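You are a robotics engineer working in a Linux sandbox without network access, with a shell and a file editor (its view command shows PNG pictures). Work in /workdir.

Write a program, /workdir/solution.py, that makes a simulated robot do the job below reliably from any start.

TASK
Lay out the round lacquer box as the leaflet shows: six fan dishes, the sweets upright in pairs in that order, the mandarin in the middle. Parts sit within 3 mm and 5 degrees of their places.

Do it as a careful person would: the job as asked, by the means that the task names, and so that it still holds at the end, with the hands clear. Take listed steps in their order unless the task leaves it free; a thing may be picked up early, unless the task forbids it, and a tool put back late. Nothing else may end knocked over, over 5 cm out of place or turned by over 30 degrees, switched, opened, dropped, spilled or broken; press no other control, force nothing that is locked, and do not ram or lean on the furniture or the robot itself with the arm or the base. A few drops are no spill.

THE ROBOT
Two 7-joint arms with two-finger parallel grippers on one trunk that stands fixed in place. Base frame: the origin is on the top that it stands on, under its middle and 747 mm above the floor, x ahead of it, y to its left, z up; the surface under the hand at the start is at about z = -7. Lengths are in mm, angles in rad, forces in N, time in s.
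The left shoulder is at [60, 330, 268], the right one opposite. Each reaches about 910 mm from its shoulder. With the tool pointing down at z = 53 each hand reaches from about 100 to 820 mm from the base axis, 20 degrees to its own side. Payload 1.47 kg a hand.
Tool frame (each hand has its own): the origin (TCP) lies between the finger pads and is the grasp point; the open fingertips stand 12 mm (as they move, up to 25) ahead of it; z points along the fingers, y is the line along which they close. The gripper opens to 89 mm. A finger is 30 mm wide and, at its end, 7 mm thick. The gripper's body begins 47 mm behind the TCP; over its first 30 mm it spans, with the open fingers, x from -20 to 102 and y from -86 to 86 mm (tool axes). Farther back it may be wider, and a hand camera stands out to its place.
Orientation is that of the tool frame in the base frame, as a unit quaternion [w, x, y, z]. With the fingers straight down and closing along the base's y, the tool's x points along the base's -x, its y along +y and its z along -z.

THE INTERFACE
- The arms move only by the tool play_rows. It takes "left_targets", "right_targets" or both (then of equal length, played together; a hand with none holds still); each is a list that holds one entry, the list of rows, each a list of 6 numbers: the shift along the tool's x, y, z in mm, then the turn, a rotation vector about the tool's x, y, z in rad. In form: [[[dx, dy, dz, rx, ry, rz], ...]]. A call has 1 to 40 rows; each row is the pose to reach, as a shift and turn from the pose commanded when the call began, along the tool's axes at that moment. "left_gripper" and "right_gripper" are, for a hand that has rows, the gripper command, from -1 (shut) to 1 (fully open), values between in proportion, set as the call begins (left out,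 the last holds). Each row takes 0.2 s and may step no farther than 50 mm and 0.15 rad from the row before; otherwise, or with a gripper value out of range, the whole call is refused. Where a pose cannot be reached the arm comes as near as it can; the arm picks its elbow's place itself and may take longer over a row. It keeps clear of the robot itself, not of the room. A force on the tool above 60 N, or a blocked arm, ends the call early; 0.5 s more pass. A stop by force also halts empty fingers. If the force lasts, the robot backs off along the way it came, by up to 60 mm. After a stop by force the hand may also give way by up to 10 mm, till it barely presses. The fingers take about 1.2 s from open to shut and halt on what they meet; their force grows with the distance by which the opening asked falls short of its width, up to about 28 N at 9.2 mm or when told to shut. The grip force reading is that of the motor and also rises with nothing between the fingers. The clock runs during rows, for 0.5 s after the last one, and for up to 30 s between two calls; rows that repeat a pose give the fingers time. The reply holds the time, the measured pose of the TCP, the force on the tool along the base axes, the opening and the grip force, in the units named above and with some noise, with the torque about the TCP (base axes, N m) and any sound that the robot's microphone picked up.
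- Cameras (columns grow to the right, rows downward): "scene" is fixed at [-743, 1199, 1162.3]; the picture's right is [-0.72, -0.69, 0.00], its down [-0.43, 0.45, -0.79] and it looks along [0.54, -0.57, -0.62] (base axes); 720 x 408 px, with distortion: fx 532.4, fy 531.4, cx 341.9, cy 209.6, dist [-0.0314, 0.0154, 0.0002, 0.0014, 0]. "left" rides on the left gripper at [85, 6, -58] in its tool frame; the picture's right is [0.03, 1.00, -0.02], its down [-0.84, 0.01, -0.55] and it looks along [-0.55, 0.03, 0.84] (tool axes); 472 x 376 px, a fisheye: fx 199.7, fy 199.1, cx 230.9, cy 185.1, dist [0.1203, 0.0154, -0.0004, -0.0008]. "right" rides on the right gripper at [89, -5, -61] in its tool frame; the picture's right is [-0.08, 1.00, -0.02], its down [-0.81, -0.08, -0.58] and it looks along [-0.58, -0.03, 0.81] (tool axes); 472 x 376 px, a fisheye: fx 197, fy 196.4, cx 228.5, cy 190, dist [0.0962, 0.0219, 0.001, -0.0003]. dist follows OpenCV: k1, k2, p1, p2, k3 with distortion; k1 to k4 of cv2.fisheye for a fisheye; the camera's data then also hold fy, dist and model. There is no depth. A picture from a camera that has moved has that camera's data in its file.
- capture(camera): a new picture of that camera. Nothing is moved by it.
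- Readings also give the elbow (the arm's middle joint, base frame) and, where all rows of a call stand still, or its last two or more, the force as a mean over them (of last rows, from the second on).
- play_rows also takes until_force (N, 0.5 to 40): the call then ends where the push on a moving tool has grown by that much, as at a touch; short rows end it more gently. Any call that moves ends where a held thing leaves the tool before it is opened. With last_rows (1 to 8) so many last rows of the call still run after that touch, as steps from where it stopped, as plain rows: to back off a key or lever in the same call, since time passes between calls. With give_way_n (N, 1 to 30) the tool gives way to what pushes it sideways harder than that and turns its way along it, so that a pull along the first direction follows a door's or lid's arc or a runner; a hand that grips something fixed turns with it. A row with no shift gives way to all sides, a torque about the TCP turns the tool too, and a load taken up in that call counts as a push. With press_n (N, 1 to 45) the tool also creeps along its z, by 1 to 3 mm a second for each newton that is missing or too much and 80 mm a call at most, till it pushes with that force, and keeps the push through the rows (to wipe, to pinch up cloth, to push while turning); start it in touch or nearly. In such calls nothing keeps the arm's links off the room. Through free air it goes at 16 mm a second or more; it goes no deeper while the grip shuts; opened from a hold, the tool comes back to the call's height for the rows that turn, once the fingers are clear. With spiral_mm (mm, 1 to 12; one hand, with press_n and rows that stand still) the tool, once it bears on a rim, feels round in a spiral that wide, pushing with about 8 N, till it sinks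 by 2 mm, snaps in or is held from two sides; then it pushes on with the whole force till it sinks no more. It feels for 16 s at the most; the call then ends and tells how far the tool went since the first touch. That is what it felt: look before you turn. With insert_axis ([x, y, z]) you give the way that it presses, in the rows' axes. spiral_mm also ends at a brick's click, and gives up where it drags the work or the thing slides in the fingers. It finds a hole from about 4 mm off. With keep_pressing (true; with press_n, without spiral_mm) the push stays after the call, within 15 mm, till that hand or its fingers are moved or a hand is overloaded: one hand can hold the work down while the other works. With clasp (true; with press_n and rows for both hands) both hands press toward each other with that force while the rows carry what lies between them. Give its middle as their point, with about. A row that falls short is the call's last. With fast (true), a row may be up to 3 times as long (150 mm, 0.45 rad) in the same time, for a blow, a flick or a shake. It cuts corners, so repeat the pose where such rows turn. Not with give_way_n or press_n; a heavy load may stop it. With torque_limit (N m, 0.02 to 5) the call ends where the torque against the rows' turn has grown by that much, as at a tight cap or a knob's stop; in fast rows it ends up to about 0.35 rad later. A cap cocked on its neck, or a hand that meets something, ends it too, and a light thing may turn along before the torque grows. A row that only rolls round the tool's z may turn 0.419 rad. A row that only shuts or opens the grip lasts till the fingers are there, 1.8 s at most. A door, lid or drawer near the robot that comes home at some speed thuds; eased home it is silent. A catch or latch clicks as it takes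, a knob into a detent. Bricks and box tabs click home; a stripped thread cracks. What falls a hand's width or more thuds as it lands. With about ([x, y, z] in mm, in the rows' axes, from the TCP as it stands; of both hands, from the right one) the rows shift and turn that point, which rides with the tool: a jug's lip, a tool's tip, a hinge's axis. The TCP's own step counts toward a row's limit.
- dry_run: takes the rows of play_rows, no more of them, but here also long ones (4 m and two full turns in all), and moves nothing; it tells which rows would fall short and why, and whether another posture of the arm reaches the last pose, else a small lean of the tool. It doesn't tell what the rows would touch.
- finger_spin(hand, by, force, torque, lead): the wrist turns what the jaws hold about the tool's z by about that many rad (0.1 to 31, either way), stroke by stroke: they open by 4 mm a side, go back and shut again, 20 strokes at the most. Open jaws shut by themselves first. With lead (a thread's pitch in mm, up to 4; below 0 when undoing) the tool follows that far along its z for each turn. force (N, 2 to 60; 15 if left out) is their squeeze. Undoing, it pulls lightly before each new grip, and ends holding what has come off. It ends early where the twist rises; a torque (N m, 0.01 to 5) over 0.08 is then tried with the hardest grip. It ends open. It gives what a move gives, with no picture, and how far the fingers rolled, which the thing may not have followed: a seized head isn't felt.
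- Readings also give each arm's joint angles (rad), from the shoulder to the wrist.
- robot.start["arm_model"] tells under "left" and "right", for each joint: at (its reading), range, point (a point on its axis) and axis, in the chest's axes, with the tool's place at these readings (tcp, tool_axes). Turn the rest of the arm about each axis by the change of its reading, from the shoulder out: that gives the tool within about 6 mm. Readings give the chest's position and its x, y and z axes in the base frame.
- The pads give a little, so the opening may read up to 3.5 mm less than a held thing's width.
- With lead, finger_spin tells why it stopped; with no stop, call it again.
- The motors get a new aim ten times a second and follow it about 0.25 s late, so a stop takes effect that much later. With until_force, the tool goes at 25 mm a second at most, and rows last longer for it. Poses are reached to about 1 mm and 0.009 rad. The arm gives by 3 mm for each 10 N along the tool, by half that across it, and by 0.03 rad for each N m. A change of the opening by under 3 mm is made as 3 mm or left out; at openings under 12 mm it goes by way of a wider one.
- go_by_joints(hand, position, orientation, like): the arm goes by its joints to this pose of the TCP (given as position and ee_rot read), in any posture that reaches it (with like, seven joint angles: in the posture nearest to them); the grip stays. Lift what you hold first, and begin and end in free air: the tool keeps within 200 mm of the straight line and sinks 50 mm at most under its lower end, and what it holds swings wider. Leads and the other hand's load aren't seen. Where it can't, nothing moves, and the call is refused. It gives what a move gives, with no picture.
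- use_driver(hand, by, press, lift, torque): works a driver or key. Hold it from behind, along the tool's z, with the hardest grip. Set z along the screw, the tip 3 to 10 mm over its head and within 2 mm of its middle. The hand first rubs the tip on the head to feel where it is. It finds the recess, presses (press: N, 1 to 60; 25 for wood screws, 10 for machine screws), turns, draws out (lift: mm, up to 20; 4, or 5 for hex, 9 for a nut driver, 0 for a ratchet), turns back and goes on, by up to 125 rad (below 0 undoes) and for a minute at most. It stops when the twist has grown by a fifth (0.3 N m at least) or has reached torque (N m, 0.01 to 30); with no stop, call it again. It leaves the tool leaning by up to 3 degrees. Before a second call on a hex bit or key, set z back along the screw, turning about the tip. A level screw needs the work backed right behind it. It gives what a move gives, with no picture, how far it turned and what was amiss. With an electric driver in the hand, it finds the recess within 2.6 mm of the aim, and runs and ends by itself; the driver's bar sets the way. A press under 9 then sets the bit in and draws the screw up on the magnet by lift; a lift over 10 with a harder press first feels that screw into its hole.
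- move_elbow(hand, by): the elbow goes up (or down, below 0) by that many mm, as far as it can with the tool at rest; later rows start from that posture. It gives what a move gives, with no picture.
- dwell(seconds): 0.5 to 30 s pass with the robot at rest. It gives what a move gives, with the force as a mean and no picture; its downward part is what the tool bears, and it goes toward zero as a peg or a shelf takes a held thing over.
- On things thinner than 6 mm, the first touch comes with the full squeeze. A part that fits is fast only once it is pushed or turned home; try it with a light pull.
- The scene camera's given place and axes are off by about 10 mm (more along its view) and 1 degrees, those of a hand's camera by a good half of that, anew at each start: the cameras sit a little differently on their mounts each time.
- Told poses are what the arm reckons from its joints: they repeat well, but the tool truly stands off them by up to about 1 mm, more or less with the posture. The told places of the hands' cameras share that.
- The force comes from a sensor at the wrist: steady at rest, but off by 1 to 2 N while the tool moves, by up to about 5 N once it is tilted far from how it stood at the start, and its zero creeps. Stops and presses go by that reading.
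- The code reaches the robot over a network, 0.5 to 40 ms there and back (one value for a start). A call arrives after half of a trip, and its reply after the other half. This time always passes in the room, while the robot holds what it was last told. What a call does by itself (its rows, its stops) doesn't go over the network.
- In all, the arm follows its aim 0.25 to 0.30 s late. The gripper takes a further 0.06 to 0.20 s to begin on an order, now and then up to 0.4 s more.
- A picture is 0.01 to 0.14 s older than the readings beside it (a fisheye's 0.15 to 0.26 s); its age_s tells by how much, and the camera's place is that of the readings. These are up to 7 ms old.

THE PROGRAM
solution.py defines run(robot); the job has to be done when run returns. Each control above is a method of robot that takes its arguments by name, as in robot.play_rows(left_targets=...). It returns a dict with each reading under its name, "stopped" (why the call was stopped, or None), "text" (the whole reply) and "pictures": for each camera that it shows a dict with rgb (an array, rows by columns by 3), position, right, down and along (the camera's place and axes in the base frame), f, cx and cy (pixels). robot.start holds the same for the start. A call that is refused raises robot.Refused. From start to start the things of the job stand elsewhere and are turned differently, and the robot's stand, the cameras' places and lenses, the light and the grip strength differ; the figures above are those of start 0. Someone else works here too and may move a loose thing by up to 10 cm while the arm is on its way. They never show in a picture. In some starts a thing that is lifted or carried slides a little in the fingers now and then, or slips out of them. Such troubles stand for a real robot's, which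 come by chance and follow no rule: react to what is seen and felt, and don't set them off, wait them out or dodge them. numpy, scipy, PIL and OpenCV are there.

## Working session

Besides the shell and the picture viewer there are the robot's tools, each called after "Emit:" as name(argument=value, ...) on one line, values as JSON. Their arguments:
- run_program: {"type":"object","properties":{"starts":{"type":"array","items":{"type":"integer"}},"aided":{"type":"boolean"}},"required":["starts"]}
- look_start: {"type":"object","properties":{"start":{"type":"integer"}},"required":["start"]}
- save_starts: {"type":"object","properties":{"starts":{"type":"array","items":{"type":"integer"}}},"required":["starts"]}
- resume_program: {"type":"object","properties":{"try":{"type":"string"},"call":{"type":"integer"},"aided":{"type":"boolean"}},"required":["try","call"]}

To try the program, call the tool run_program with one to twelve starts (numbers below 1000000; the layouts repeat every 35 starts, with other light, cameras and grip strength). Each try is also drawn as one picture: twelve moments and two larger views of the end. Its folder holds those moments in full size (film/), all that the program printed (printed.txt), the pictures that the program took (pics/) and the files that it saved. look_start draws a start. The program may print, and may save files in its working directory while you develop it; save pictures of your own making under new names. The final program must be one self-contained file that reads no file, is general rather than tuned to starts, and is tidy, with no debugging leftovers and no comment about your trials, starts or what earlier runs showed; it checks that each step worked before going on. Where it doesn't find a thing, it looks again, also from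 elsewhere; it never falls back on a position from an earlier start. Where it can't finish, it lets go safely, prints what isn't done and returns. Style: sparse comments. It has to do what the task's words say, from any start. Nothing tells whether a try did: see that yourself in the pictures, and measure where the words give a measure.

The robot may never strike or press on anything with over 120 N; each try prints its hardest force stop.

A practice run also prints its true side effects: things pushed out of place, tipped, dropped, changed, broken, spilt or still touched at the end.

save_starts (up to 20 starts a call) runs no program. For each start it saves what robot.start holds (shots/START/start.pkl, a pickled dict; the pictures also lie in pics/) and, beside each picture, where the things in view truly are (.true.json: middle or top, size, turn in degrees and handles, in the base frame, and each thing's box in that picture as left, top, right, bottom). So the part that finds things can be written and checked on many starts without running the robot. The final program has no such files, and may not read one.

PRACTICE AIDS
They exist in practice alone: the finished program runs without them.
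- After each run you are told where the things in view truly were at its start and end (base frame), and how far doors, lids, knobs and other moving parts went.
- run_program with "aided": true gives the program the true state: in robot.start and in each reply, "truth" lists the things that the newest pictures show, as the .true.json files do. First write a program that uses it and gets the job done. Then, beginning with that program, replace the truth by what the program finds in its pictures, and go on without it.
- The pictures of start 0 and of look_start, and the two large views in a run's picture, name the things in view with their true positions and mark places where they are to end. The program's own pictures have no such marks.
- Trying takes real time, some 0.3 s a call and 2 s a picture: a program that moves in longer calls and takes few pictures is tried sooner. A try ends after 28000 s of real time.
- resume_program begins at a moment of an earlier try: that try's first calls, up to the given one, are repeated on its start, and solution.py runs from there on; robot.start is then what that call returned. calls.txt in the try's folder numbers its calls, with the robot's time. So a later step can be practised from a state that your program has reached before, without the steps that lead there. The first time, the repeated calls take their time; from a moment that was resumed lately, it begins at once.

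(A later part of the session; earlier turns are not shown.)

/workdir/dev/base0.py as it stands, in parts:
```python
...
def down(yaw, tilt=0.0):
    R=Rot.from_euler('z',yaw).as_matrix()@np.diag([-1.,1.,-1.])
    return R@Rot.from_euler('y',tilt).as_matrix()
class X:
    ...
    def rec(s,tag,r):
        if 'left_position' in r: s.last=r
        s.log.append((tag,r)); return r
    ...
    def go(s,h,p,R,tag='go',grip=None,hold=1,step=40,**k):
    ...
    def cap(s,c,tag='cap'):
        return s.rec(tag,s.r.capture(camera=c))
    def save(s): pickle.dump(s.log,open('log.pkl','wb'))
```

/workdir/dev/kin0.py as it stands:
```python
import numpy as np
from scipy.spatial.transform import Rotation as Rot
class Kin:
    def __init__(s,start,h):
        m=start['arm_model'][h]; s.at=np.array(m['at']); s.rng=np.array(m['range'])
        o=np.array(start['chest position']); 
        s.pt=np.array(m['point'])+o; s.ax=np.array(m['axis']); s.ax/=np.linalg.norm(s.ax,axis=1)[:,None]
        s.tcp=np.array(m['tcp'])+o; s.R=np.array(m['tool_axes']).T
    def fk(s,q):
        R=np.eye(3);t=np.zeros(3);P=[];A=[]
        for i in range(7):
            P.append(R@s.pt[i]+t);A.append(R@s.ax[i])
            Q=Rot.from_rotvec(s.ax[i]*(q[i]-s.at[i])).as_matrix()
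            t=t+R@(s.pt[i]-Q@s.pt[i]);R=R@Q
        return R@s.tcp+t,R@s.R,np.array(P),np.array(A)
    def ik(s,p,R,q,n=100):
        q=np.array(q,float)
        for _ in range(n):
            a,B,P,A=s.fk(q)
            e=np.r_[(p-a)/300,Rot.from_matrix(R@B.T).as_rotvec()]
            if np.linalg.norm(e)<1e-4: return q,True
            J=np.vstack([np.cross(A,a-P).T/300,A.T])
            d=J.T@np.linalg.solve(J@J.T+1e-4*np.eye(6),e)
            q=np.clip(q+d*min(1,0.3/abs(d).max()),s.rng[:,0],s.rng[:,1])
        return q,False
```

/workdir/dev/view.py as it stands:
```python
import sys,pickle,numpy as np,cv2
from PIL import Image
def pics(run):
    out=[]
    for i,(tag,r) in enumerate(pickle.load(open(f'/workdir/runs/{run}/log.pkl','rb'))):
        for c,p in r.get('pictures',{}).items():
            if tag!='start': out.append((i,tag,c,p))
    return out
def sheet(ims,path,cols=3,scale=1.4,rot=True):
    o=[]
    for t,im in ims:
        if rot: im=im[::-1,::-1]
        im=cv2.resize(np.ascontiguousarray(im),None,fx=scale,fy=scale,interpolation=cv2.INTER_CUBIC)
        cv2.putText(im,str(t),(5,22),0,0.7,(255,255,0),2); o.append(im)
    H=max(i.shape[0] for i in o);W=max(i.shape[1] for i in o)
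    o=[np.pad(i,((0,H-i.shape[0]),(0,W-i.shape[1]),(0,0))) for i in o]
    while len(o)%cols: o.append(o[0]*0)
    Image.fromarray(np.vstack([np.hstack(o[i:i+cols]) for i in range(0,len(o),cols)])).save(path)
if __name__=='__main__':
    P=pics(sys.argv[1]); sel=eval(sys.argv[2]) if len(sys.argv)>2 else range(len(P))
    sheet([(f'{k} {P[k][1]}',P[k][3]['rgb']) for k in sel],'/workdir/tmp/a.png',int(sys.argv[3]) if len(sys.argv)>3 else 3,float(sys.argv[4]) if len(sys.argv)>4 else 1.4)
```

Emit:
run_program(starts=[0], aided=true)

```text
start 0: the program ran to its end; ended at 29 s after 54 calls; force stops 0; side effects: none; picture: runs/008_start0/film.png
truly, at the start (base frame, mm): round lacquer box middle [345.0, 169.0, 4.0], turned -86.0 degrees; fan dish middle [201.0, 371.0, 5.0], turned 47.0 degrees; fan dish middle [167.0, 509.0, 5.0], turned -104.0 degrees; fan dish middle [321.0, 399.0, 5.0], turned -73.0 degrees; fan dish middle [307.0, 550.0, 5.0], turned -100.0 degrees; fan dish middle [436.0, 427.0, 5.0], turned -96.0 degrees; fan dish middle [550.0, 570.0, 5.0], turned -18.0 degrees; sesame ball middle [300.0, -17.0, 12.0], turned -140.0 degrees; green tea ball middle [146.0, -31.0, 12.0], turned 80.0 degrees; green tea ball middle [192.0, -21.0, 12.0], turned -65.0 degrees; cocoa cookie middle [132.0, -139.0, 7.0], turned -103.0 degrees; cocoa cookie middle [251.0, -41.0, 7.0], turned 94.0 degrees; rose coconut ball middle [293.0, -165.0, 12.0], turned 4.0 degrees; rose coconut ball middle [325.0, -93.0, 12.0], turned -21.0 degrees; almond cookie middle [244.0, -151.0, 7.0], turned -132.0 degrees; almond cookie middle [220.0, -108.0, 7.0], turned -129.0 degrees
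truly, at the end (base frame, mm): round lacquer box middle [345.0, 169.0, 4.0], turned -86.0 degrees; fan dish middle [201.0, 371.0, 5.0], turned 47.0 degrees; fan dish middle [167.0, 509.0, 5.0], turned -104.0 degrees; fan dish middle [321.0, 399.0, 5.0], turned -73.0 degrees; fan dish middle [307.0, 550.0, 5.0], turned -100.0 degrees; fan dish middle [436.0, 427.0, 5.0], turned -96.0 degrees; fan dish middle [550.0, 570.0, 5.0], turned -18.0 degrees; sesame ball middle [300.0, -17.0, 12.0], turned -140.0 degrees; sesame ball middle [110.0, -96.0, 12.0], turned 158.0 degrees; green tea ball middle [146.0, -31.0, 12.0], turned 80.0 degrees; green tea ball middle [192.0, -21.0, 12.0], turned -65.0 degrees; cocoa cookie middle [132.0, -139.0, 7.0], turned -103.0 degrees; cocoa cookie middle [251.0, -41.0, 7.0], turned 94.0 degrees; rose coconut ball middle [293.0, -165.0, 12.0], turned 4.0 degrees; rose coconut ball middle [325.0, -93.0, 12.0], turned -21.0 degrees; almond cookie middle [244.0, -151.0, 7.0], turned -132.0 degrees
int 2, 4 at its end (1 is at the shoulder); short by 78.0 mm and 0.0 rad; another posture of the arm reaches the last pose) 0.4
140 -15 right hand would fall short: row 2, 3 (row 2: the arm would meet the robot's body; short by 35.0 mm and 0.0 rad; no clear posture reaches the last pose from here; it does with the tool turned by [-0.262, 0.454, 0.0] rad about the base axes) 0.5
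120 -180 right hand would fall short: row 2, 3 (row 2: joint 2, 4 at its end (1 is at the shoulder); short by 19.0 mm and 0.0 rad; no clear posture reaches the last pose from here; it does with the tool turned by [-0.192, 0.192, 0.0] rad about the base axes) 0.2
120 -135 right hand would fall short: row 2, 3 (row 2: joint 2, 4 at its end (1 is at the shoulder); short by 19.0 mm and 0.0 rad; no clear posture reaches the last pose from here) 0.2
120 -90 right hand would fall short: row 2, 3 (row 2: the arm would meet the robot's body; short by 39.0 mm and 0.0 rad; no clear posture reaches the last pose from here) 0.3
120 -45 right hand would fall short: row 2, 3 (row 2: joint 2, 4 at its end (1 is at the shoulder); short by 19.0 mm and 0.0 rad; no clear posture reaches the last pose from here; it does with the tool turned by [0.367, 0.367, 0.0] rad about the base axes) 0.4
120 -15 right hand would fall short: row 2, 3 (row 2: the arm would meet the robot's body; short by 55.0 mm and 0.0 rad; no clear posture reaches the last pose from here; it does with the tool turned by [-0.262, 0.454, 0.0] rad about the base axes) 0.5
100 -180 right hand would fall short: row 2, 3 (row 2: joint 2, 4 at its end (1 is at the shoulder); short by 39.0 mm and 0.0 rad; no clear posture reaches the last pose from here; it does with the tool turned by [-0.367, 0.367, 0.0] rad about the base axes) 0.2
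100 -135 right hand would fall short: row 2, 3 (row 2: joint 2, 4 at its end (1 is at the shoulder); short by 39.0 mm and 0.0 rad; no clear posture reaches the last pose from here) 0.2
100 -90 right hand would fall short: row 2, 3 (row 2: the arm would meet the robot's body; short by 59.0 mm and 0.0 rad; no clear posture reaches the last pose from here) 0.4
100 -45 right hand would fall short: row 2, 3 (row 2: joint 2, 4 at its end (1 is at the shoulder); short by 39.0 mm and 0.0 rad; no clear posture reaches the last pose from here) 0.4
100 -15 right hand would fall short: row 2, 3 (row 2: the arm would meet the robot's body; short by 75.0 mm and 0.0 rad; no clear posture reaches the last pose from here) 0.5
```

```bash
cd /workdir; sed 's/right hand would fall short: //; s/(1 is at the shoulder)//; s/reaches the last pose//g' runs/008_start0/printed.txt | head -42 | cut -c1-220; python3 dev/view.py 008_start0 "range(0,3)" 3 1.4;  python3 -c "
from PIL import Image; import numpy as np
a=np.array(Image.open('tmp/a.png')); Image.fromarray((255*(a/255.)**0.55).astype('uint8')).save('tmp/a.png')"
```

```text
go left err [-0.4  0.6 -0.4] [ 0.    -0.002  0.002] None [] J [-0.78 -0.91  0.58  2.57  0.46  1.41  2.67] F [0.1, -0.1, -0.1] w 88.7 0.1 t 1.8 0.8
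go right err [ 0.2 -0.2 -0.3] [ 0.    -0.002  0.002] None [] J [ 0.63 -0.16  0.24  2.15  0.04  1.15 -2.29] F [0.0, 0.1, 0.1] w 88.7 0.0 t 3.3 0.7
go left err [-0.4 -0.4 -0.2] [-0.001  0.004 -0.   ] None [] J [-0.31 -0.75  0.44  2.7   0.32  1.17  1.46] F [0.0, 0.0, 0.0] w 31.6 0.0 t 6.6 1.5
go right err [ 0.7  0.4 -0. ] [ 0.003  0.001 -0.003] None [] J [ 2.69 -0.86 -1.58  2.2  -1.02  0.62 -3.06] F [0.2, -0.1, 0.6] w 88.7 0.0 t 10.2 1.9
far right err [ 0.  -0.2 -0.1] [-0.006 -0.002  0.001] None [] J [ 2.93 -0.96 -1.75  2.03 -1.33  0.29 -2.83] F [0.5, -0.3, 0.8] w 88.7 0.2 t 11.5 0.6
go left err [-1.   6.3 -4.1] [-0.01  -0.001  0.017] None [] J [-0.3  -0.76  0.47  2.66  0.35  1.2   1.51] F [3.4, 19.8, -7.7] w 31.6 0.8 t 12.5 0.5
go left err [ 0.  -1.6  0.1] [-0.042  0.008 -0.007] None [] J [-0.29 -0.75  0.46  2.64  0.37  1.22  1.48] F [0.5, 18.4, -7.5] w 0.0 22.9 t 14.8 1.1
go left err [  2.4 -10.2  11.6] [ 0.052 -0.01  -0.016] None [] J [-0.88 -0.83  0.47  2.4   0.3   1.48  2.56] F [-0.1, -0.1, -0.2] w 88.7 0.0 t 18.2 1.4
go right err [-0.4 -0.1 -0.1] [-0.001  0.004 -0.001] None [] J [ 2.02 -0.68 -1.08  2.04 -0.59  1.49 -2.33] F [0.0, 0.2, 0.1] w 88.7 0.0 t 21.3 1.5
go right err [ 0.1  0.1 -1.1] [ 0.006 -0.006 -0.   ] None [] J [ 1.13 -0.79 -0.8   2.26 -0.54  1.5  -1.04] F [0.0, 0.0, 0.0] w 88.7 0.1 t 25.1 1.8
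go right err [-0.5 -0.6 -0.4] [-0.002  0.004 -0.002] None [] J [ 0.67 -0.69 -0.6   2.62 -0.4   1.15  0.36] F [-0.1, 0.0, 0.3] w 88.7 0.1 t 28.4 1.8
240 -180 every row is in reach 0.1
240 -135 every row is in reach 0.1
240 -90 every row is in reach 0.1
240 -45 every row is in reach 0.1
240 -15 every row is in reach 0.1
220 -180 every row is in reach 0.1
220 -135 every row is in reach 0.1
220 -90 every row is in reach 0.1
220 -45 every row is in reach 0.1
220 -15 every row is in reach 0.1
200 -180 every row is in reach 0.1
200 -135 every row is in reach 0.1
200 -90 every row is in reach 0.1
200 -45 every row is in reach 0.1
200 -15 every row is in reach 0.1
180 -180 every row is in reach 0.2
180 -135 every row is in reach 0.2
180 -90 every row is in reach 0.4
180 -45 every row is in reach 0.5
180 -15 every row is in reach 0.5
160 -180 row 3 (row 3: joint 2, 4 at its end ; short by 47.0 mm and 0.0 rad; another posture of the arm ) 0.2
160 -135 row 3 (row 3: joint 2, 4 at its end ; short by 47.0 mm and 0.0 rad; another posture of the arm ) 0.2
160 -90 row 3 (row 3: joint 2, 4 at its end ; short by 47.0 mm and 0.0 rad; no clear posture  from here; it does with the tool turned by [0.0, 0.262, 0.0] rad about the base axes) 0.3
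160 -45 row 3 (row 3: joint 2, 4 at its end ; short by 47.0 mm and 0.0 rad; another posture of the arm ) 0.4
160 -15 row 2, 3 (row 2: the arm would meet the robot's body; short by 15.0 mm and 0.0 rad; no clear posture  from here; it does with the tool turned by [-0.14, 0.227, 0.0] rad about the base axes) 0.5
140 -180 row 3 (row 3: joint 2, 4 at its end ; short by 78.0 mm and 0.0 rad; another posture of the arm ) 0.2
140 -135 row 3 (row 3: joint 2, 4 at its end ; short by 78.0 mm and 0.0 rad; another posture of the arm ) 0.2
140 -90 row 2, 3 (row 2: the arm would meet the robot's body; short by 19.0 mm and 0.0 rad; no clear posture  from here; it does with the tool turned by [0.0, 0.524, 0.0] rad about the base axes) 0.3
140 -45 row 3 (row 3: joint 2, 4 at its end ; short by 78.0 mm and 0.0 rad; another posture of the arm ) 0.4
140 -15 row 2, 3 (row 2: the arm would meet the robot's body; short by 35.0 mm and 0.0 rad; no clear posture  from here; it does with the tool turned by [-0.262, 0.454, 0.0] rad about the base axes) 0.5
120 -180 row 2, 3 (row 2: joint 2, 4 at its end ; short by 19.0 mm and 0.0 rad; no clear posture  from here; it does with the tool turned by [-0.192, 0.192, 0.0] rad about the base axes) 0.2
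```

View /workdir/tmp/a.png

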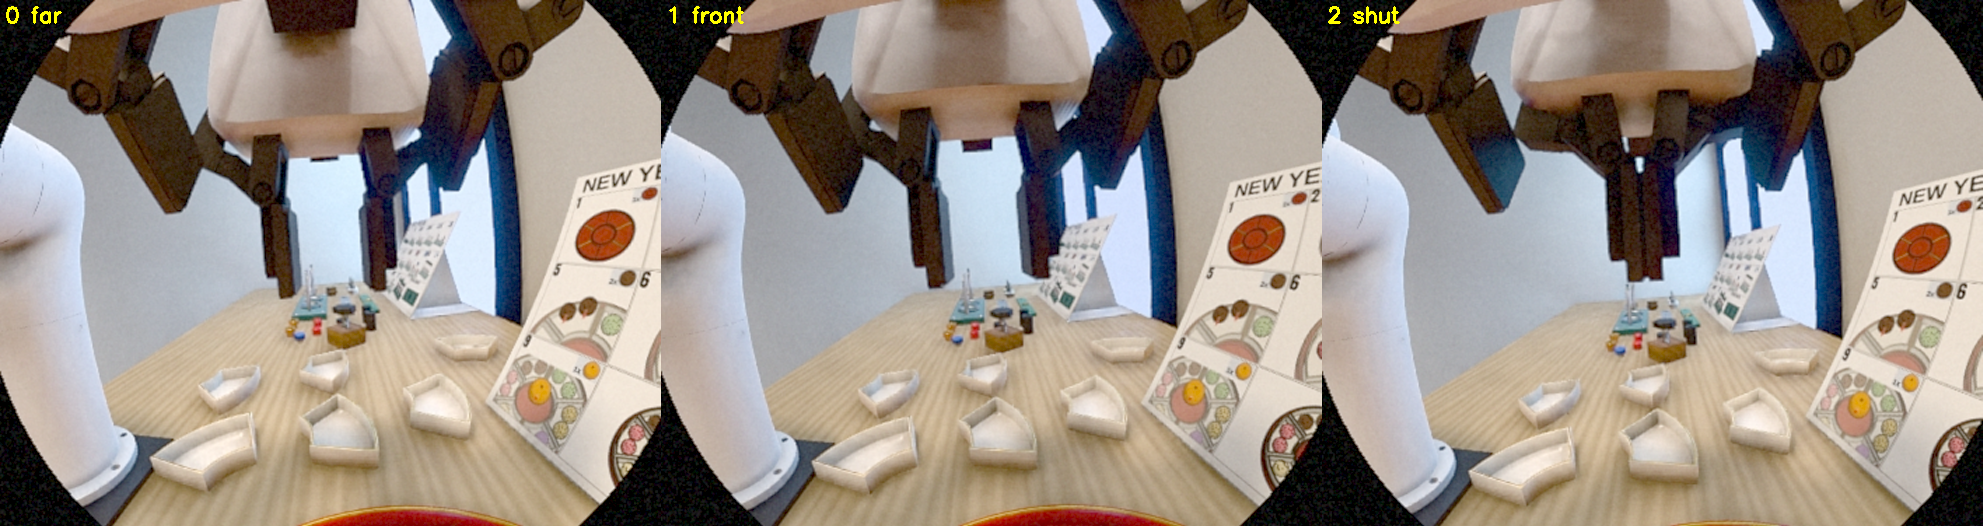

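```bash
cd /workdir; cat >> dev/base0.py <<'E'
def G(w): return float(np.clip(w/44.35-1,-1,1))
def tipz(w): return 12+np.sqrt(55**2-(w/2-8.95)**2)-42.04
def touch(x,h,dz,F=3,step=1.0,tag='touch'):
    n=int(dz/step)
    r=x.rec(tag,x.r.play_rows(**{h+'_targets':[[[0,0,step*(i+1),0,0,0] for i in range(n)]]},until_force=F))
    print(tag,r[h+'_position'],r['stopped'],'F',r[h+'_force'],'w',r[h+'_width'],'tip z',round(r[h+'_position'][2]-tipz(r[h+'_width']),1),'t',r['clock'])
    return r
def grip(x,h,w,n=3,tag='grip'):
    r=x.rec(tag,x.r.play_rows(**{h+'_targets':[[[0]*6]*n],h+'_gripper':G(w)}))
    print(tag,w,'->',r[h+'_width'],r[h+'_finger_force'],r[h+'_position'],r[h+'_force'],r['stopped'],r['clock'])
    return r
def near(r,name,p):
    c=[t for t in r['truth'] if name in t['name']]
    return min(c,key=lambda t:np.hypot(t['centre'][0]-p[0],t['centre'][1]-p[1]))
E
cat dev/base0.py dev/kin0.py > solution.py; cat >> solution.py <<'E'
def run(robot):
    x=X(robot); h='right'
    x.go('left',[400,500,280],down(0))
    R=down(-np.pi/2)
    x.go(h,[400,-60,150],R,grip=G(31))
    x.go(h,[430,-60,30],R); touch(x,h,20,tag='table',F=1.0)
    x.go(h,[430,-60,30],R); touch(x,h,20,tag='table',F=3)
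    x.go(h,[430,-60,30],R); touch(x,h,20,tag='table',F=2,step=0.5)
    x.go(h,[430,-60,20],R,grip=G(60),hold=4); touch(x,h,20,tag='table60',F=2)
    x.go(h,[430,-60,20],R,grip=G(89),hold=4); touch(x,h,20,tag='table89',F=2)
    x.go(h,[430,-60,70],R,grip=G(5),hold=6)
    x.go(h,[345,169,70],R); x.go(h,[345,169,35],R); touch(x,h,25,tag='boxfloor',F=2)
    x.go(h,[345,169,60],R); x.go(h,[345,169-51,60],down(0)); x.go(h,[345,169-51,50],down(-np.pi/2));  touch(x,h,35,tag='ring',F=2)
    x.go(h,[345,169-51,60],R); x.go(h,[345,169-125,50],R);  touch(x,h,35,tag='rim',F=2)
    x.go(h,[345,169-125,60],R); x.go(h,[345-85,169-6,60],down(0)); x.go(h,[345-85,169-6,50],down(-np.pi/2)); touch(x,h,35,tag='divider',F=2)
    x.go(h,[260,163,100],R)
    for name,p in (('sesame',(300,-17)),('cocoa',(251,-41))):
        x.go(h,[*p,90],R,grip=G(42),hold=4); t=near(x.cap(h),name,p); p=t['centre'][:2]; print(t)
        x.go(h,[*p,60],R); x.go(h,[*p,30],R,step=10); x.cap(h,'open')
        for w in (38,35,32,29,26,23) if name=='sesame' else (39,36,33,30): grip(x,h,w)
        x.cap(h,'shut')
        x.go(h,[*p,60],R,step=10); print(near(x.cap(h,'up'),name,p))
        x.go(h,[*p,35],R,step=10); touch(x,h,10,F=1.5,step=0.5)
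        grip(x,h,42); x.go(h,[*p,80],R,step=10); print(near(x.cap(h,'after'),name,p))
    x.save()
E
```

```text
(no output)
```

Emit:
run_program(starts=[0], aided=true)

```text
start 0: the program ran to its end; ended at 106 s after 64 calls; force stops 0; side effects: none; picture: runs/009_start0/film.png
truly, at the start (base frame, mm): round lacquer box middle [345.0, 169.0, 4.0], turned -86.0 degrees; fan dish middle [201.0, 371.0, 5.0], turned 47.0 degrees; fan dish middle [167.0, 509.0, 5.0], turned -104.0 degrees; fan dish middle [321.0, 399.0, 5.0], turned -73.0 degrees; fan dish middle [307.0, 550.0, 5.0], turned -100.0 degrees; fan dish middle [436.0, 427.0, 5.0], turned -96.0 degrees; fan dish middle [550.0, 570.0, 5.0], turned -18.0 degrees; sesame ball middle [300.0, -17.0, 12.0], turned -140.0 degrees; green tea ball middle [146.0, -31.0, 12.0], turned 80.0 degrees; green tea ball middle [192.0, -21.0, 12.0], turned -65.0 degrees; cocoa cookie middle [132.0, -139.0, 7.0], turned -103.0 degrees; cocoa cookie middle [251.0, -41.0, 7.0], turned 94.0 degrees; rose coconut ball middle [293.0, -165.0, 12.0], turned 4.0 degrees; rose coconut ball middle [325.0, -93.0, 12.0], turned -21.0 degrees; almond cookie middle [244.0, -151.0, 7.0], turned -132.0 degrees; almond cookie middle [220.0, -108.0, 7.0], turned -129.0 degrees
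truly, at the end (base frame, mm): round lacquer box middle [345.0, 169.0, 4.0], turned -86.0 degrees; fan dish middle [201.0, 371.0, 5.0], turned 47.0 degrees; fan dish middle [167.0, 509.0, 5.0], turned -104.0 degrees; fan dish middle [321.0, 399.0, 5.0], turned -73.0 degrees; fan dish middle [307.0, 550.0, 5.0], turned -100.0 degrees; fan dish middle [436.0, 427.0, 5.0], turned -96.0 degrees; fan dish middle [550.0, 570.0, 5.0], turned -18.0 degrees; sesame ball middle [300.0, -17.0, 12.0], turned -140.0 degrees; sesame ball middle [110.0, -96.0, 12.0], turned 158.0 degrees; green tea ball middle [146.0, -31.0, 12.0], turned 80.0 degrees; green tea ball middle [192.0, -21.0, 12.0], turned -65.0 degrees; cocoa cookie middle [132.0, -139.0, 7.0], turned -103.0 degrees; cocoa cookie middle [251.0, -40.0, 7.0], turned 95.0 degrees; rose coconut ball middle [293.0, -165.0, 12.0], turned 4.0 degrees; rose coconut ball middle [325.0, -93.0, 12.0], turned -21.0 degrees; almond cookie middle [244.0, -151.0, 7.0], turned -132.0 degrees
hand): the force on the tool changed by as much as was asked; the commanded pose now lies on the row's line, as far along as the tool got F [-0.2, 0.0, 0.3] w 24.4 tip z 4.9 t 83.5
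grip 42 -> 42.0 0.1 [300.1, -17.2, 29.8] [-0.2, 0.1, 0.2] None 85.0
go right err [-0.7 -0.6  0.3] [-0.003 -0.    -0.   ] None [] J [ 0.7   0.01  0.22  2.51 -0.01  0.62 -0.65] F [-0.1, 0.1, 0.1] w 42.0 0.0 t 87.0 1.1
{'name': 'sesame ball', 'centre': [300.0, -17.0, 12.0], 'size': [32.0, 32.0, 29.0], 'yaw': -140.0, 'tilt': 0, 'foot_top_z': [-2.0, 26.0]}
go right err [ 0.2  0.  -0.5] [ 0.008  0.    -0.001] None [] J [ 0.74 -0.17  0.25  2.67  0.08  0.63 -0.65] F [-0.2, 0.3, 0.1] w 42.0 0.0 t 88.7 0.9
{'name': 'cocoa cookie', 'centre': [251.0, -41.0, 7.0], 'size': [34.0, 34.0, 18.0], 'yaw': 94.0, 'tilt': 0, 'foot_top_z': [-2.0, 16.0]}
go right err [-0.2  0.  -0.2] [-0.003 -0.    -0.   ] None [] J [ 0.73 -0.07  0.26  2.68  0.04  0.53 -0.61] F [-0.1, 0.0, 0.1] w 42.0 0.1 t 89.7 0.5
go right err [-0.4  0.   0. ] [-0.003 -0.    -0.003] None [] J [ 0.72  0.03  0.26  2.7  -0.02  0.42 -0.56] F [0.0, 0.1, 0.1] w 42.0 0.1 t 91.0 0.7
grip 39 -> 39.1 0.1 [250.7, -41.0, 30.2] [0.0, 0.2, 0.2] None 92.7
grip 36 -> 36.0 0.1 [250.7, -41.0, 30.1] [0.0, 0.1, 0.2] None 93.8
grip 33 -> 33.1 0.2 [250.7, -41.0, 30.1] [-0.1, 0.2, 0.4] None 95.0
grip 30 -> 30.4 0.1 [250.7, -41.0, 30.5] [0.0, 0.1, 0.2] stopped in row 3 (right hand): the held thing left the tool; the commanded pose is now the measured one 97.1
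go right err [-0.3 -0.4  0.1] [-0.003 -0.    -0.003] None [] J [ 0.73 -0.08  0.27  2.69  0.04  0.53 -0.61] F [-0.2, 0.1, -0.2] w 30.4 0.6 t 98.4 1.1
{'name': 'cocoa cookie', 'centre': [251.0, -41.0, 36.0], 'size': [34.0, 34.0, 18.0], 'yaw': 94.0, 'tilt': 0, 'foot_top_z': [27.0, 45.0]}
go right err [ 0.2  0.  -0.1] [0.001 0.004 0.003] None [] J [ 0.72  0.02  0.27  2.7  -0.    0.43 -0.59] F [-0.1, 0.2, 0.0] w 30.4 0.4 t 99.8 1.0
touch [251.4, -40.4, 29.7] stopped in row 12 (right hand): the force on the tool changed by as much as was asked; the commanded pose now lies on the row's line, as far along as the tool got F [-0.3, 0.0, 0.3] w 30.4 tip z 5.1 t 102.7
grip 42 -> 42.3 0.0 [251.4, -40.4, 29.7] [-0.1, 0.1, 0.0] None 104.2
go right err [-0.7 -0.2  0.2] [ 0.001  0.001 -0.003] None [] J [ 0.72 -0.14  0.27  2.68  0.07  0.6  -0.63] F [0.0, 0.1, 0.1] w 42.3 0.0 t 106.1 0.9
{'name': 'cocoa cookie', 'centre': [251.0, -40.0, 7.0], 'size': [34.0, 34.0, 18.0], 'yaw': 95.0, 'tilt': 0, 'foot_top_z': [-2.0, 16.0]}
```

```bash
cd /workdir; sed 's/the force on the tool changed by as much as was asked; the commanded pose now lies on the row.s line, as far along as the tool got//' runs/009_start0/printed.txt | head -48 | cut -c1-200; python3 dev/view.py 009_start0 "range(0,10)" 5 0.85
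```

```text
go left err [-0.6 -0.1 -0.4] [-0.002  0.     0.002] None [] J [-1.11 -0.4   0.56  2.22  0.22  1.27  2.48] F [0.0, -0.2, -0.1] w 88.7 0.1 t 1.4 0.7
go right err [ 0.1 -0.8 -0.5] [-0.     0.003 -0.   ] None [] J [ 0.56 -0.02  0.11  2.3   0.    0.86 -0.91] F [0.0, 0.1, 0.1] w 31.6 0.0 t 4.7 1.6
go right err [0.  0.4 0.2] [-0.001 -0.004  0.003] None [] J [ 0.55  0.31  0.08  2.29 -0.06  0.54 -0.9 ] F [-0.3, 0.1, 0.0] w 31.6 0.0 t 6.2 0.8
table [430.4, -59.5, 18.3] stopped in row 15 (right hand):  F [-0.1, -0.2, 0.6] w 31.6 tip z -6.2 t 9.7
go right err [-0.6 -0.1  0.3] [ 0.004  0.001 -0.007] None [] J [ 0.54  0.31  0.09  2.29 -0.04  0.54 -0.9 ] F [-0.1, -0.1, 0.1] w 31.6 0.2 t 10.6 0.5
table [429.4, -59.8, 18.5] stopped in row 13 (right hand):  F [0.0, -0.1, 0.5] w 31.6 tip z -6.0 t 13.8
go right err [ 0.5 -0.5 -0.5] [-0.001 -0.004  0.003] None [] J [ 0.54  0.31  0.09  2.29 -0.06  0.54 -0.9 ] F [-0.2, 0.0, 0.0] w 31.6 0.1 t 14.7 0.7
table [430.4, -60.1, 18.4] stopped in row 25 (right hand):  F [-0.2, -0.1, 0.4] w 31.6 tip z -6.1 t 20.2
go right err [ 0.2 -0.1  0.5] [-0.001  0.004  0.003] None [] J [ 0.54  0.34  0.09  2.29 -0.06  0.52 -0.9 ] F [-0.2, 0.1, 0.1] w 60.3 0.0 t 21.8 0.9
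table60 [430.2, -60.2, 14.6] stopped in row 7 (right hand):  F [-0.1, -0.3, 0.3] w 60.3 tip z -6.1 t 23.7
go right err [ 0.1 -0.3 -0.4] [-0.001  0.004  0.003] None [] J [ 0.53  0.34  0.09  2.29 -0.06  0.52 -0.9 ] F [-0.1, -0.2, 0.0] w 88.4 0.2 t 25.3 0.7
table89 [429.8, -59.8, 6.2] stopped in row 16 (right hand):  F [-0.3, 0.0, 0.5] w 88.4 tip z -6.0 t 28.9
go right err [-0.1 -0.2 -0.6] [ 0.    -0.003 -0.   ] None [] J [ 0.52  0.22  0.11  2.28 -0.04  0.64 -0.91] F [-0.2, 0.1, 0.1] w 4.9 0.0 t 31.1 1.0
go right err [0.5 0.3 1.1] [ 0.    -0.003 -0.003] None [] J [ 0.86  0.55  0.22  1.78 -0.16  0.83 -0.41] F [-0.1, 0.1, 0.3] w 4.9 0.0 t 33.2 1.2
go right err [ 0.6 -0.3 -0.1] [ 0.003  0.006 -0.006] None [] J [ 0.86  0.61  0.21  1.79 -0.17  0.76 -0.41] F [0.0, 0.1, 0.2] w 4.9 0.0 t 34.1 0.5
boxfloor [345.4, 169.3, 27.0] stopped in row 10 (right hand):  F [-0.1, 0.0, 0.2] w 4.9 tip z 2.4 t 36.7
go right err [0.  0.1 0.3] [-0.001 -0.001  0.003] None [] J [ 0.86  0.57  0.22  1.78 -0.17  0.81 -0.41] F [0.0, 0.0, 0.1] w 4.9 0.0 t 37.6 0.7
go right err [ 0.2 -0.2 -0.3] [ 0.004 -0.002  0.002] None [] J [ 0.5   0.5   0.54  1.98 -0.36  0.76 -1.89] F [-0.1, -0.1, 0.2] w 4.9 0.0 t 41.0 1.6
go right err [0.3 0.2 0.1] [-0.003  0.006 -0.   ] None [] J [ 0.76  0.47  0.26  1.98 -0.18  0.72 -0.45] F [0.0, 0.0, 0.1] w 4.9 0.1 t 44.3 1.6
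ring [345.2, 118.0, 38.7] stopped in row 15 (right hand):  F [0.0, 0.0, 0.1] w 4.9 tip z 14.1 t 47.8
go right err [-0.4 -0.4  0.3] [-0.003 -0.    -0.   ] None [] J [ 0.78  0.44  0.23  1.99 -0.15  0.73 -0.46] F [-0.1, 0.0, 0.1] w 4.9 0.2 t 48.7 0.5
go right err [-0.6  0.1 -0.5] [ 0.  0. -0.] None [] J [ 0.68  0.3   0.24  2.24 -0.12  0.61 -0.56] F [-0.1, 0.1, 0.1] w 4.9 0.1 t 49.8 0.6
rim [344.7, 44.7, 38.8] stopped in row 12 (right hand):  F [-0.1, 0.0, 0.2] w 4.3 tip z 14.3 t 52.9
go right err [ 0.1 -0.7  0.3] [ 0.003 -0.003  0.001] None [] J [ 0.68  0.27  0.24  2.24 -0.11  0.63 -0.57] F [-0.1, 0.0, 0.1] w 4.9 0.2 t 53.8 0.5
go right err [ 0.2  0.5 -0.5] [ 0.    -0.002 -0.006] None [] J [ 0.68  0.5   0.55  1.97 -0.37  0.77 -1.7 ] F [-0.1, 0.0, 0.2] w 4.9 0.0 t 57.1 1.6
go right err [ 0.4  0.5 -0.3] [ 0.001  0.007 -0.   ] None [] J [ 0.96  0.47  0.23  1.98 -0.15  0.71 -0.29] F [-0.1, 0.1, 0.1] w 4.9 0.1 t 60.5 1.9
divider [260.2, 163.2, 35.4] stopped in row 17 (right hand):  F [0.0, 0.1, 0.1] w 0.0 tip z 11.2 t 64.4
go right err [-0.7  0.2  0.3] [ 0.001 -0.004 -0.   ] None [] J [ 0.95  0.37  0.26  1.96 -0.13  0.82 -0.29] F [-0.2, -0.1, -0.1] w 4.9 0.0 t 65.5 0.9
go right err [ 0.1 -0.2 -0.5] [-0.003 -0.     0.001] None [] J [ 0.72 -0.01  0.2   2.5   0.    0.65 -0.66] F [-0.1, 0.1, 0.0] w 42.0 0.0 t 67.9 1.1
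{'name': 'sesame ball', 'centre': [300.0, -17.0, 12.0], 'size': [32.0, 32.0, 29.0], 'yaw': -140.0, 'tilt': 0, 'foot_top_z': [-2.0, 26.0]}
go right err [0.3 0.  0.8] [-0.003 -0.     0.001] None [] J [ 0.72  0.07  0.2   2.52 -0.03  0.56 -0.64] F [-0.1, 0.0, 0.2] w 42.0 0.0 t 68.8 0.5
go right err [-0.4  0.1 -0.4] [0.01  0.001 0.001] None [] J [ 0.72  0.16  0.19  2.53 -0.05  0.45 -0.62] F [0.0, 0.1, 0.2] w 42.0 0.1 t 70.3 0.7
grip 38 -> 38.0 0.1 [299.6, -17.0, 29.6] [-0.1, 0.2, 0.1] None 71.5
grip 35 -> 34.8 0.2 [299.6, -17.0, 29.5] [0.0, 0.0, 0.2] None 72.6
grip 32 -> 31.9 0.0 [299.6, -17.0, 29.5] [-0.1, 0.0, 0.2] None 73.8
grip 29 -> 29.3 0.7 [299.6, -17.0, 29.6] [-0.1, 0.2, 0.7] None 74.9
grip 26 -> 26.7 2.0 [299.6, -17.0, 29.7] [-0.1, 0.2, 0.7] None 76.4
grip 23 -> 24.4 3.9 [299.6, -17.0, 29.9] [0.0, 0.0, 0.5] None 77.8
go right err [0.9 0.6 0. ] [-0.003 -0.    -0.   ] None [] J [ 0.71  0.07  0.2   2.51 -0.03  0.56 -0.63] F [0.2, 0.2, -0.2] w 24.4 3.8 t 79.3 1.3
{'name': 'sesame ball', 'centre': [301.0, -16.0, 42.0], 'size': [32.0, 32.0, 29.0], 'yaw': -141.0, 'tilt': 1, 'foot_top_z': [28.0, 57.0]}
go right err [-0.3 -0.9  0.2] [-0.003 -0.    -0.   ] None [] J [ 0.71  0.14  0.2   2.53 -0.06  0.48 -0.61] F [-0.1, 0.1, -0.2] w 24.4 4.1 t 80.7 1.1
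touch [300.1, -17.2, 29.8] stopped in row 12 (right hand):  F [-0.2, 0.0, 0.3] w 24.4 tip z 4.9 t 83.5
grip 42 -> 42.0 0.1 [300.1, -17.2, 29.8] [-0.2, 0.1, 0.2] None 85.0
go right err [-0.7 -0.6  0.3] [-0.003 -0.    -0.   ] None [] J [ 0.7   0.01  0.22  2.51 -0.01  0.62 -0.65] F [-0.1, 0.1, 0.1] w 42.0 0.0 t 87.0 1.1
{'name': 'sesame ball', 'centre': [300.0, -17.0, 12.0], 'size': [32.0, 32.0, 29.0], 'yaw': -140.0, 'tilt': 0, 'foot_top_z': [-2.0, 26.0]}
go right err [ 0.2  0.  -0.5] [ 0.008  0.    -0.001] None [] J [ 0.74 -0.17  0.25  2.67  0.08  0.63 -0.65] F [-0.2, 0.3, 0.1] w 42.0 0.0 t 88.7 0.9
{'name': 'cocoa cookie', 'centre': [251.0, -41.0, 7.0], 'size': [34.0, 34.0, 18.0], 'yaw': 94.0, 'tilt': 0, 'foot_top_z': [-2.0, 16.0]}
go right err [-0.2  0.  -0.2] [-0.003 -0.    -0.   ] None [] J [ 0.73 -0.07  0.26  2.68  0.04  0.53 -0.61] F [-0.1, 0.0, 0.1] w 42.0 0.1 t 89.7 0.5
```

View /workdir/tmp/a.png

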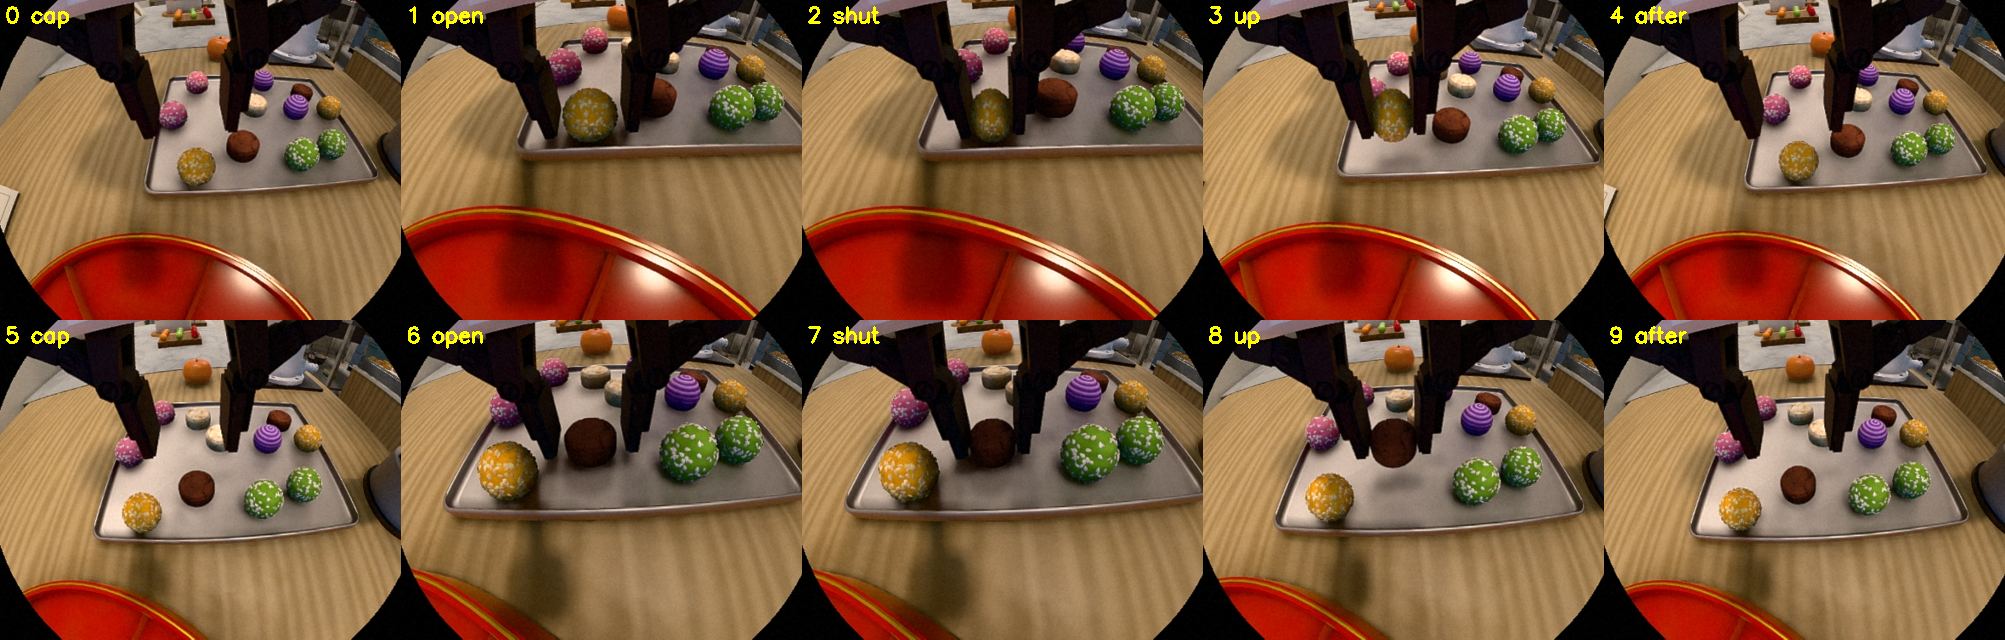

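```bash
cd /workdir; cat dev/base0.py dev/kin0.py > solution.py; cat >> solution.py <<'E'
def run(robot):
    x=X(robot); h='right'
    x.go('left',[400,600,280],down(-0.8))
    R=down(0.0)
    # finger back against the box's outer wall at y=169-127.5
    x.go(h,[345,0,150],R,grip=G(30),hold=4)
    for off in (5,6,7,8,9,10,11,12,13,14):
        y=169-127.5-15-off
        x.go(h,[345,y,43],R); x.go(h,[345,y,42],R); r=touch(x,h,22,F=1.5,tag=f'off{off}')
        x.go(h,[345,y,43],R)
    x.go(h,[345,0,150],R); print(near(x.cap(h),'box',(345,169)))
    x.go(h,[400,-200,280],R)
    h='left'; p=(436,427)
    x.go(h,[*p,150],down(-1.6),grip=G(12)); t=near(x.cap(h,'dish'),'dish',p); print(t)
    a=np.radians(t['yaw']+90); u=np.array([np.cos(a),np.sin(a),0]); c=np.array([*t['centre'][:2],0]); R=down(a-np.pi/2)
    x.go(h,c+[0,0,50],R); x.cap(h,'dish'); touch(x,h,35,F=1.5,tag='floor')
    x.go(h,c+[0,0,50],R); x.go(h,c+u*(32-9)+[0,0,50],R); touch(x,h,15,F=1.5,tag='walltop')
    x.go(h,c+u*32+[0,0,50],R,grip=G(16)); x.go(h,c+u*32+[0,0,35],R);grip(x,h,0,n=8); x.cap(h,'wall'); grip(x,h,16,n=5)
    x.go(h,c+u*32+[0,0,60],R,grip=G(16)); x.go(h,c+u*3+[0,0,60],R,grip=G(76),hold=8); print(near(x.cap(h),'dish',p))
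    x.go(h,c+u*3+[0,0,30],R,step=10); x.cap(h,'open')
    for w in (67,64,61,58,55): grip(x,h,w)
    x.cap(h,'shut')
    x.go(h,c+u*3+[0,0,70],R,step=10); print(near(x.cap(h,'up'),'dish',p))
    b=np.array([345,169,0.]); a2=np.radians(-86+90+90+0); u2=np.array([np.cos(a2),np.sin(a2),0]); R2=down(a2-np.pi/2-2*np.pi*0)
    x.go(h,b+u2*87+[0,0,70],down(a2-np.pi/2-0.9)); x.cap(h,'over')
    x.go(h,b+u2*87+[0,0,70],R2); x.cap(h,'over')
    x.go(h,b+u2*87+[0,0,55],R2); x.cap(h,'over'); touch(x,h,25,F=2,tag='place'); x.cap(h,'placed')
    grip(x,h,72,n=5)
    x.go(h,b+u2*87+[0,0,100],R2,step=10); print(near(x.cap(h,'after'),'dish',b+u2*87))
    x.go(h,b+u2*87+[0,0,70],down(a2-np.pi/2,0.6),step=10); x.cap(h,'after')
    x.save()
E
```

```text
(no output)
```

Emit:
run_program(starts=[0], aided=true)

```text
start 0: the program ran to its end; ended at 113 s after 84 calls; force stops 0; side effects: none; picture: runs/010_start0/film.png
truly, at the start (base frame, mm): round lacquer box middle [345.0, 169.0, 4.0], turned -86.0 degrees; fan dish middle [201.0, 371.0, 5.0], turned 47.0 degrees; fan dish middle [167.0, 509.0, 5.0], turned -104.0 degrees; fan dish middle [321.0, 399.0, 5.0], turned -73.0 degrees; fan dish middle [307.0, 550.0, 5.0], turned -100.0 degrees; fan dish middle [436.0, 427.0, 5.0], turned -96.0 degrees; fan dish middle [550.0, 570.0, 5.0], turned -18.0 degrees; sesame ball middle [300.0, -17.0, 12.0], turned -140.0 degrees; green tea ball middle [146.0, -31.0, 12.0], turned 80.0 degrees; green tea ball middle [192.0, -21.0, 12.0], turned -65.0 degrees; cocoa cookie middle [132.0, -139.0, 7.0], turned -103.0 degrees; cocoa cookie middle [251.0, -41.0, 7.0], turned 94.0 degrees; rose coconut ball middle [293.0, -165.0, 12.0], turned 4.0 degrees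; rose coconut ball middle [325.0, -93.0, 12.0], turned -21.0 degrees; almond cookie middle [244.0, -151.0, 7.0], turned -132.0 degrees; almond cookie middle [220.0, -108.0, 7.0], turned -129.0 degrees
truly, at the end (base frame, mm): round lacquer box middle [345.0, 169.0, 4.0], turned -86.0 degrees; fan dish middle [201.0, 371.0, 5.0], turned 47.0 degrees; fan dish middle [167.0, 509.0, 5.0], turned -104.0 degrees; fan dish middle [321.0, 399.0, 5.0], turned -73.0 degrees; fan dish middle [307.0, 550.0, 5.0], turned -100.0 degrees; fan dish middle [339.0, 253.0, 14.0], turned 4.0 degrees; fan dish middle [550.0, 570.0, 5.0], turned -18.0 degrees; sesame ball middle [300.0, -17.0, 12.0], turned -140.0 degrees; sesame ball middle [110.0, -96.0, 12.0], turned 158.0 degrees; green tea ball middle [146.0, -31.0, 12.0], turned 80.0 degrees; green tea ball middle [192.0, -21.0, 12.0], turned -65.0 degrees; cocoa cookie middle [132.0, -139.0, 7.0], turned -103.0 degrees; cocoa cookie middle [251.0, -41.0, 7.0], turned 94.0 degrees; rose coconut ball middle [293.0, -165.0, 12.0], turned 4.0 degrees; rose coconut ball middle [325.0, -93.0, 12.0], turned -21.0 degrees; almond cookie middle [244.0, -151.0, 7.0], turned -132.0 degrees
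467.4, 423.9, 34.9] [0.0, -0.1, -0.1] None 83.2
grip 16 -> 15.9 0.0 [467.5, 423.9, 34.9] [0.1, 0.0, -0.2] None 85.1
go left err [-0.2 -0.4  0.2] [-0.    -0.003  0.001] None [] J [-0.77  0.15  0.54  2.43 -0.14  0.58  1.34] F [0.0, -0.2, 0.0] w 15.9 0.0 t 86.1 0.8
go left err [ 0.3  0.6 -0.1] [-0.001  0.001 -0.006] None [] J [-0.79  0.07  0.54  2.53 -0.06  0.56  1.26] F [0.1, -0.2, -0.1] w 76.3 0.1 t 88.4 1.1
{'name': 'fan dish', 'centre': [436.0, 427.0, 5.0], 'size': [113.0, 68.0, 24.0], 'yaw': -96.0, 'tilt': 0, 'foot_top_z': [-7.0, 17.0]}
go left err [-0.1 -0.6  0.4] [-0.003  0.003  0.003] None [] J [-0.77  0.17  0.5   2.53 -0.17  0.47  1.35] F [-0.1, -0.2, 0.1] w 76.3 0.1 t 89.7 0.7
grip 67 -> 67.6 0.0 [438.9, 426.1, 30.4] [0.1, -0.2, 0.0] None 91.3
grip 64 -> 64.4 0.0 [438.9, 426.1, 30.3] [0.0, -0.1, 0.0] None 92.4
grip 61 -> 64.4 18.6 [438.9, 426.1, 30.5] [-0.1, -0.2, 0.3] None 93.5
grip 58 -> 64.4 18.6 [438.9, 426.1, 30.5] [-0.4, -0.4, 1.4] None 94.7
grip 55 -> 64.4 27.0 [438.9, 426.1, 30.5] [0.1, 0.0, 0.1] None 95.8
go left err [-0.1 -0.2  0. ] [ 0.004 -0.002 -0.006] None [] J [-0.78  0.03  0.53  2.53 -0.03  0.58  1.24] F [-0.1, -0.1, -0.9] w 64.4 27.9 t 97.4 1.4
{'name': 'fan dish', 'centre': [437.0, 427.0, 45.0], 'size': [113.0, 68.0, 24.0], 'yaw': -96.0, 'tilt': 0, 'foot_top_z': [32.0, 57.0]}
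go left err [0.9 0.7 0.1] [-0.003 -0.003  0.   ] None [] J [-0.48 -0.42  0.84  2.85  0.53  0.64  2.19] F [-0.1, -0.1, -0.9] w 64.4 27.4 t 99.5 1.9
go left err [-0.2 -0.7 -0.1] [0.006 0.006 0.   ] None [] J [-0.67 -0.52  1.06  2.83  0.7   0.73  2.97] F [-0.1, -0.1, -1.1] w 64.4 27.5 t 101.7 2.0
go left err [ 0.2 -0.1  0.2] [ 0.    -0.002 -0.002] None [] J [-0.75 -0.49  1.16  2.84  0.77  0.67  2.92] F [-0.1, 0.1, -0.9] w 64.4 27.3 t 102.6 0.8
place [339.6, 255.7, 39.1] stopped in row 18 (left hand): the force on the tool changed by as much as was asked; the commanded pose now lies on the row's line, as far along as the tool got F [-0.3, 0.1, 0.3] w 64.4 tip z 19.3 t 106.8
grip 72 -> 71.6 0.1 [339.2, 255.9, 38.9] [0.0, -0.1, -0.1] None 108.7
go left err [-0.1 -0.5  0.4] [-0.002 -0.002  0.006] None [] J [-0.67 -0.7   1.01  2.8   0.76  0.91  2.91] F [0.0, -0.1, -0.2] w 71.6 0.1 t 111.1 1.4
{'name': 'fan dish', 'centre': [339.0, 253.0, 14.0], 'size': [113.0, 68.0, 24.0], 'yaw': 4.0, 'tilt': 0, 'foot_top_z': [2.0, 26.0]}
go left err [ 0.5  0.8 -0.1] [ 0.004  0.001 -0.004] None [] J [-1.73 -0.55  1.85  2.33  0.56  1.38  2.89] F [0.2, 0.4, -0.3] w 71.6 0.0 t 112.8 0.9
```

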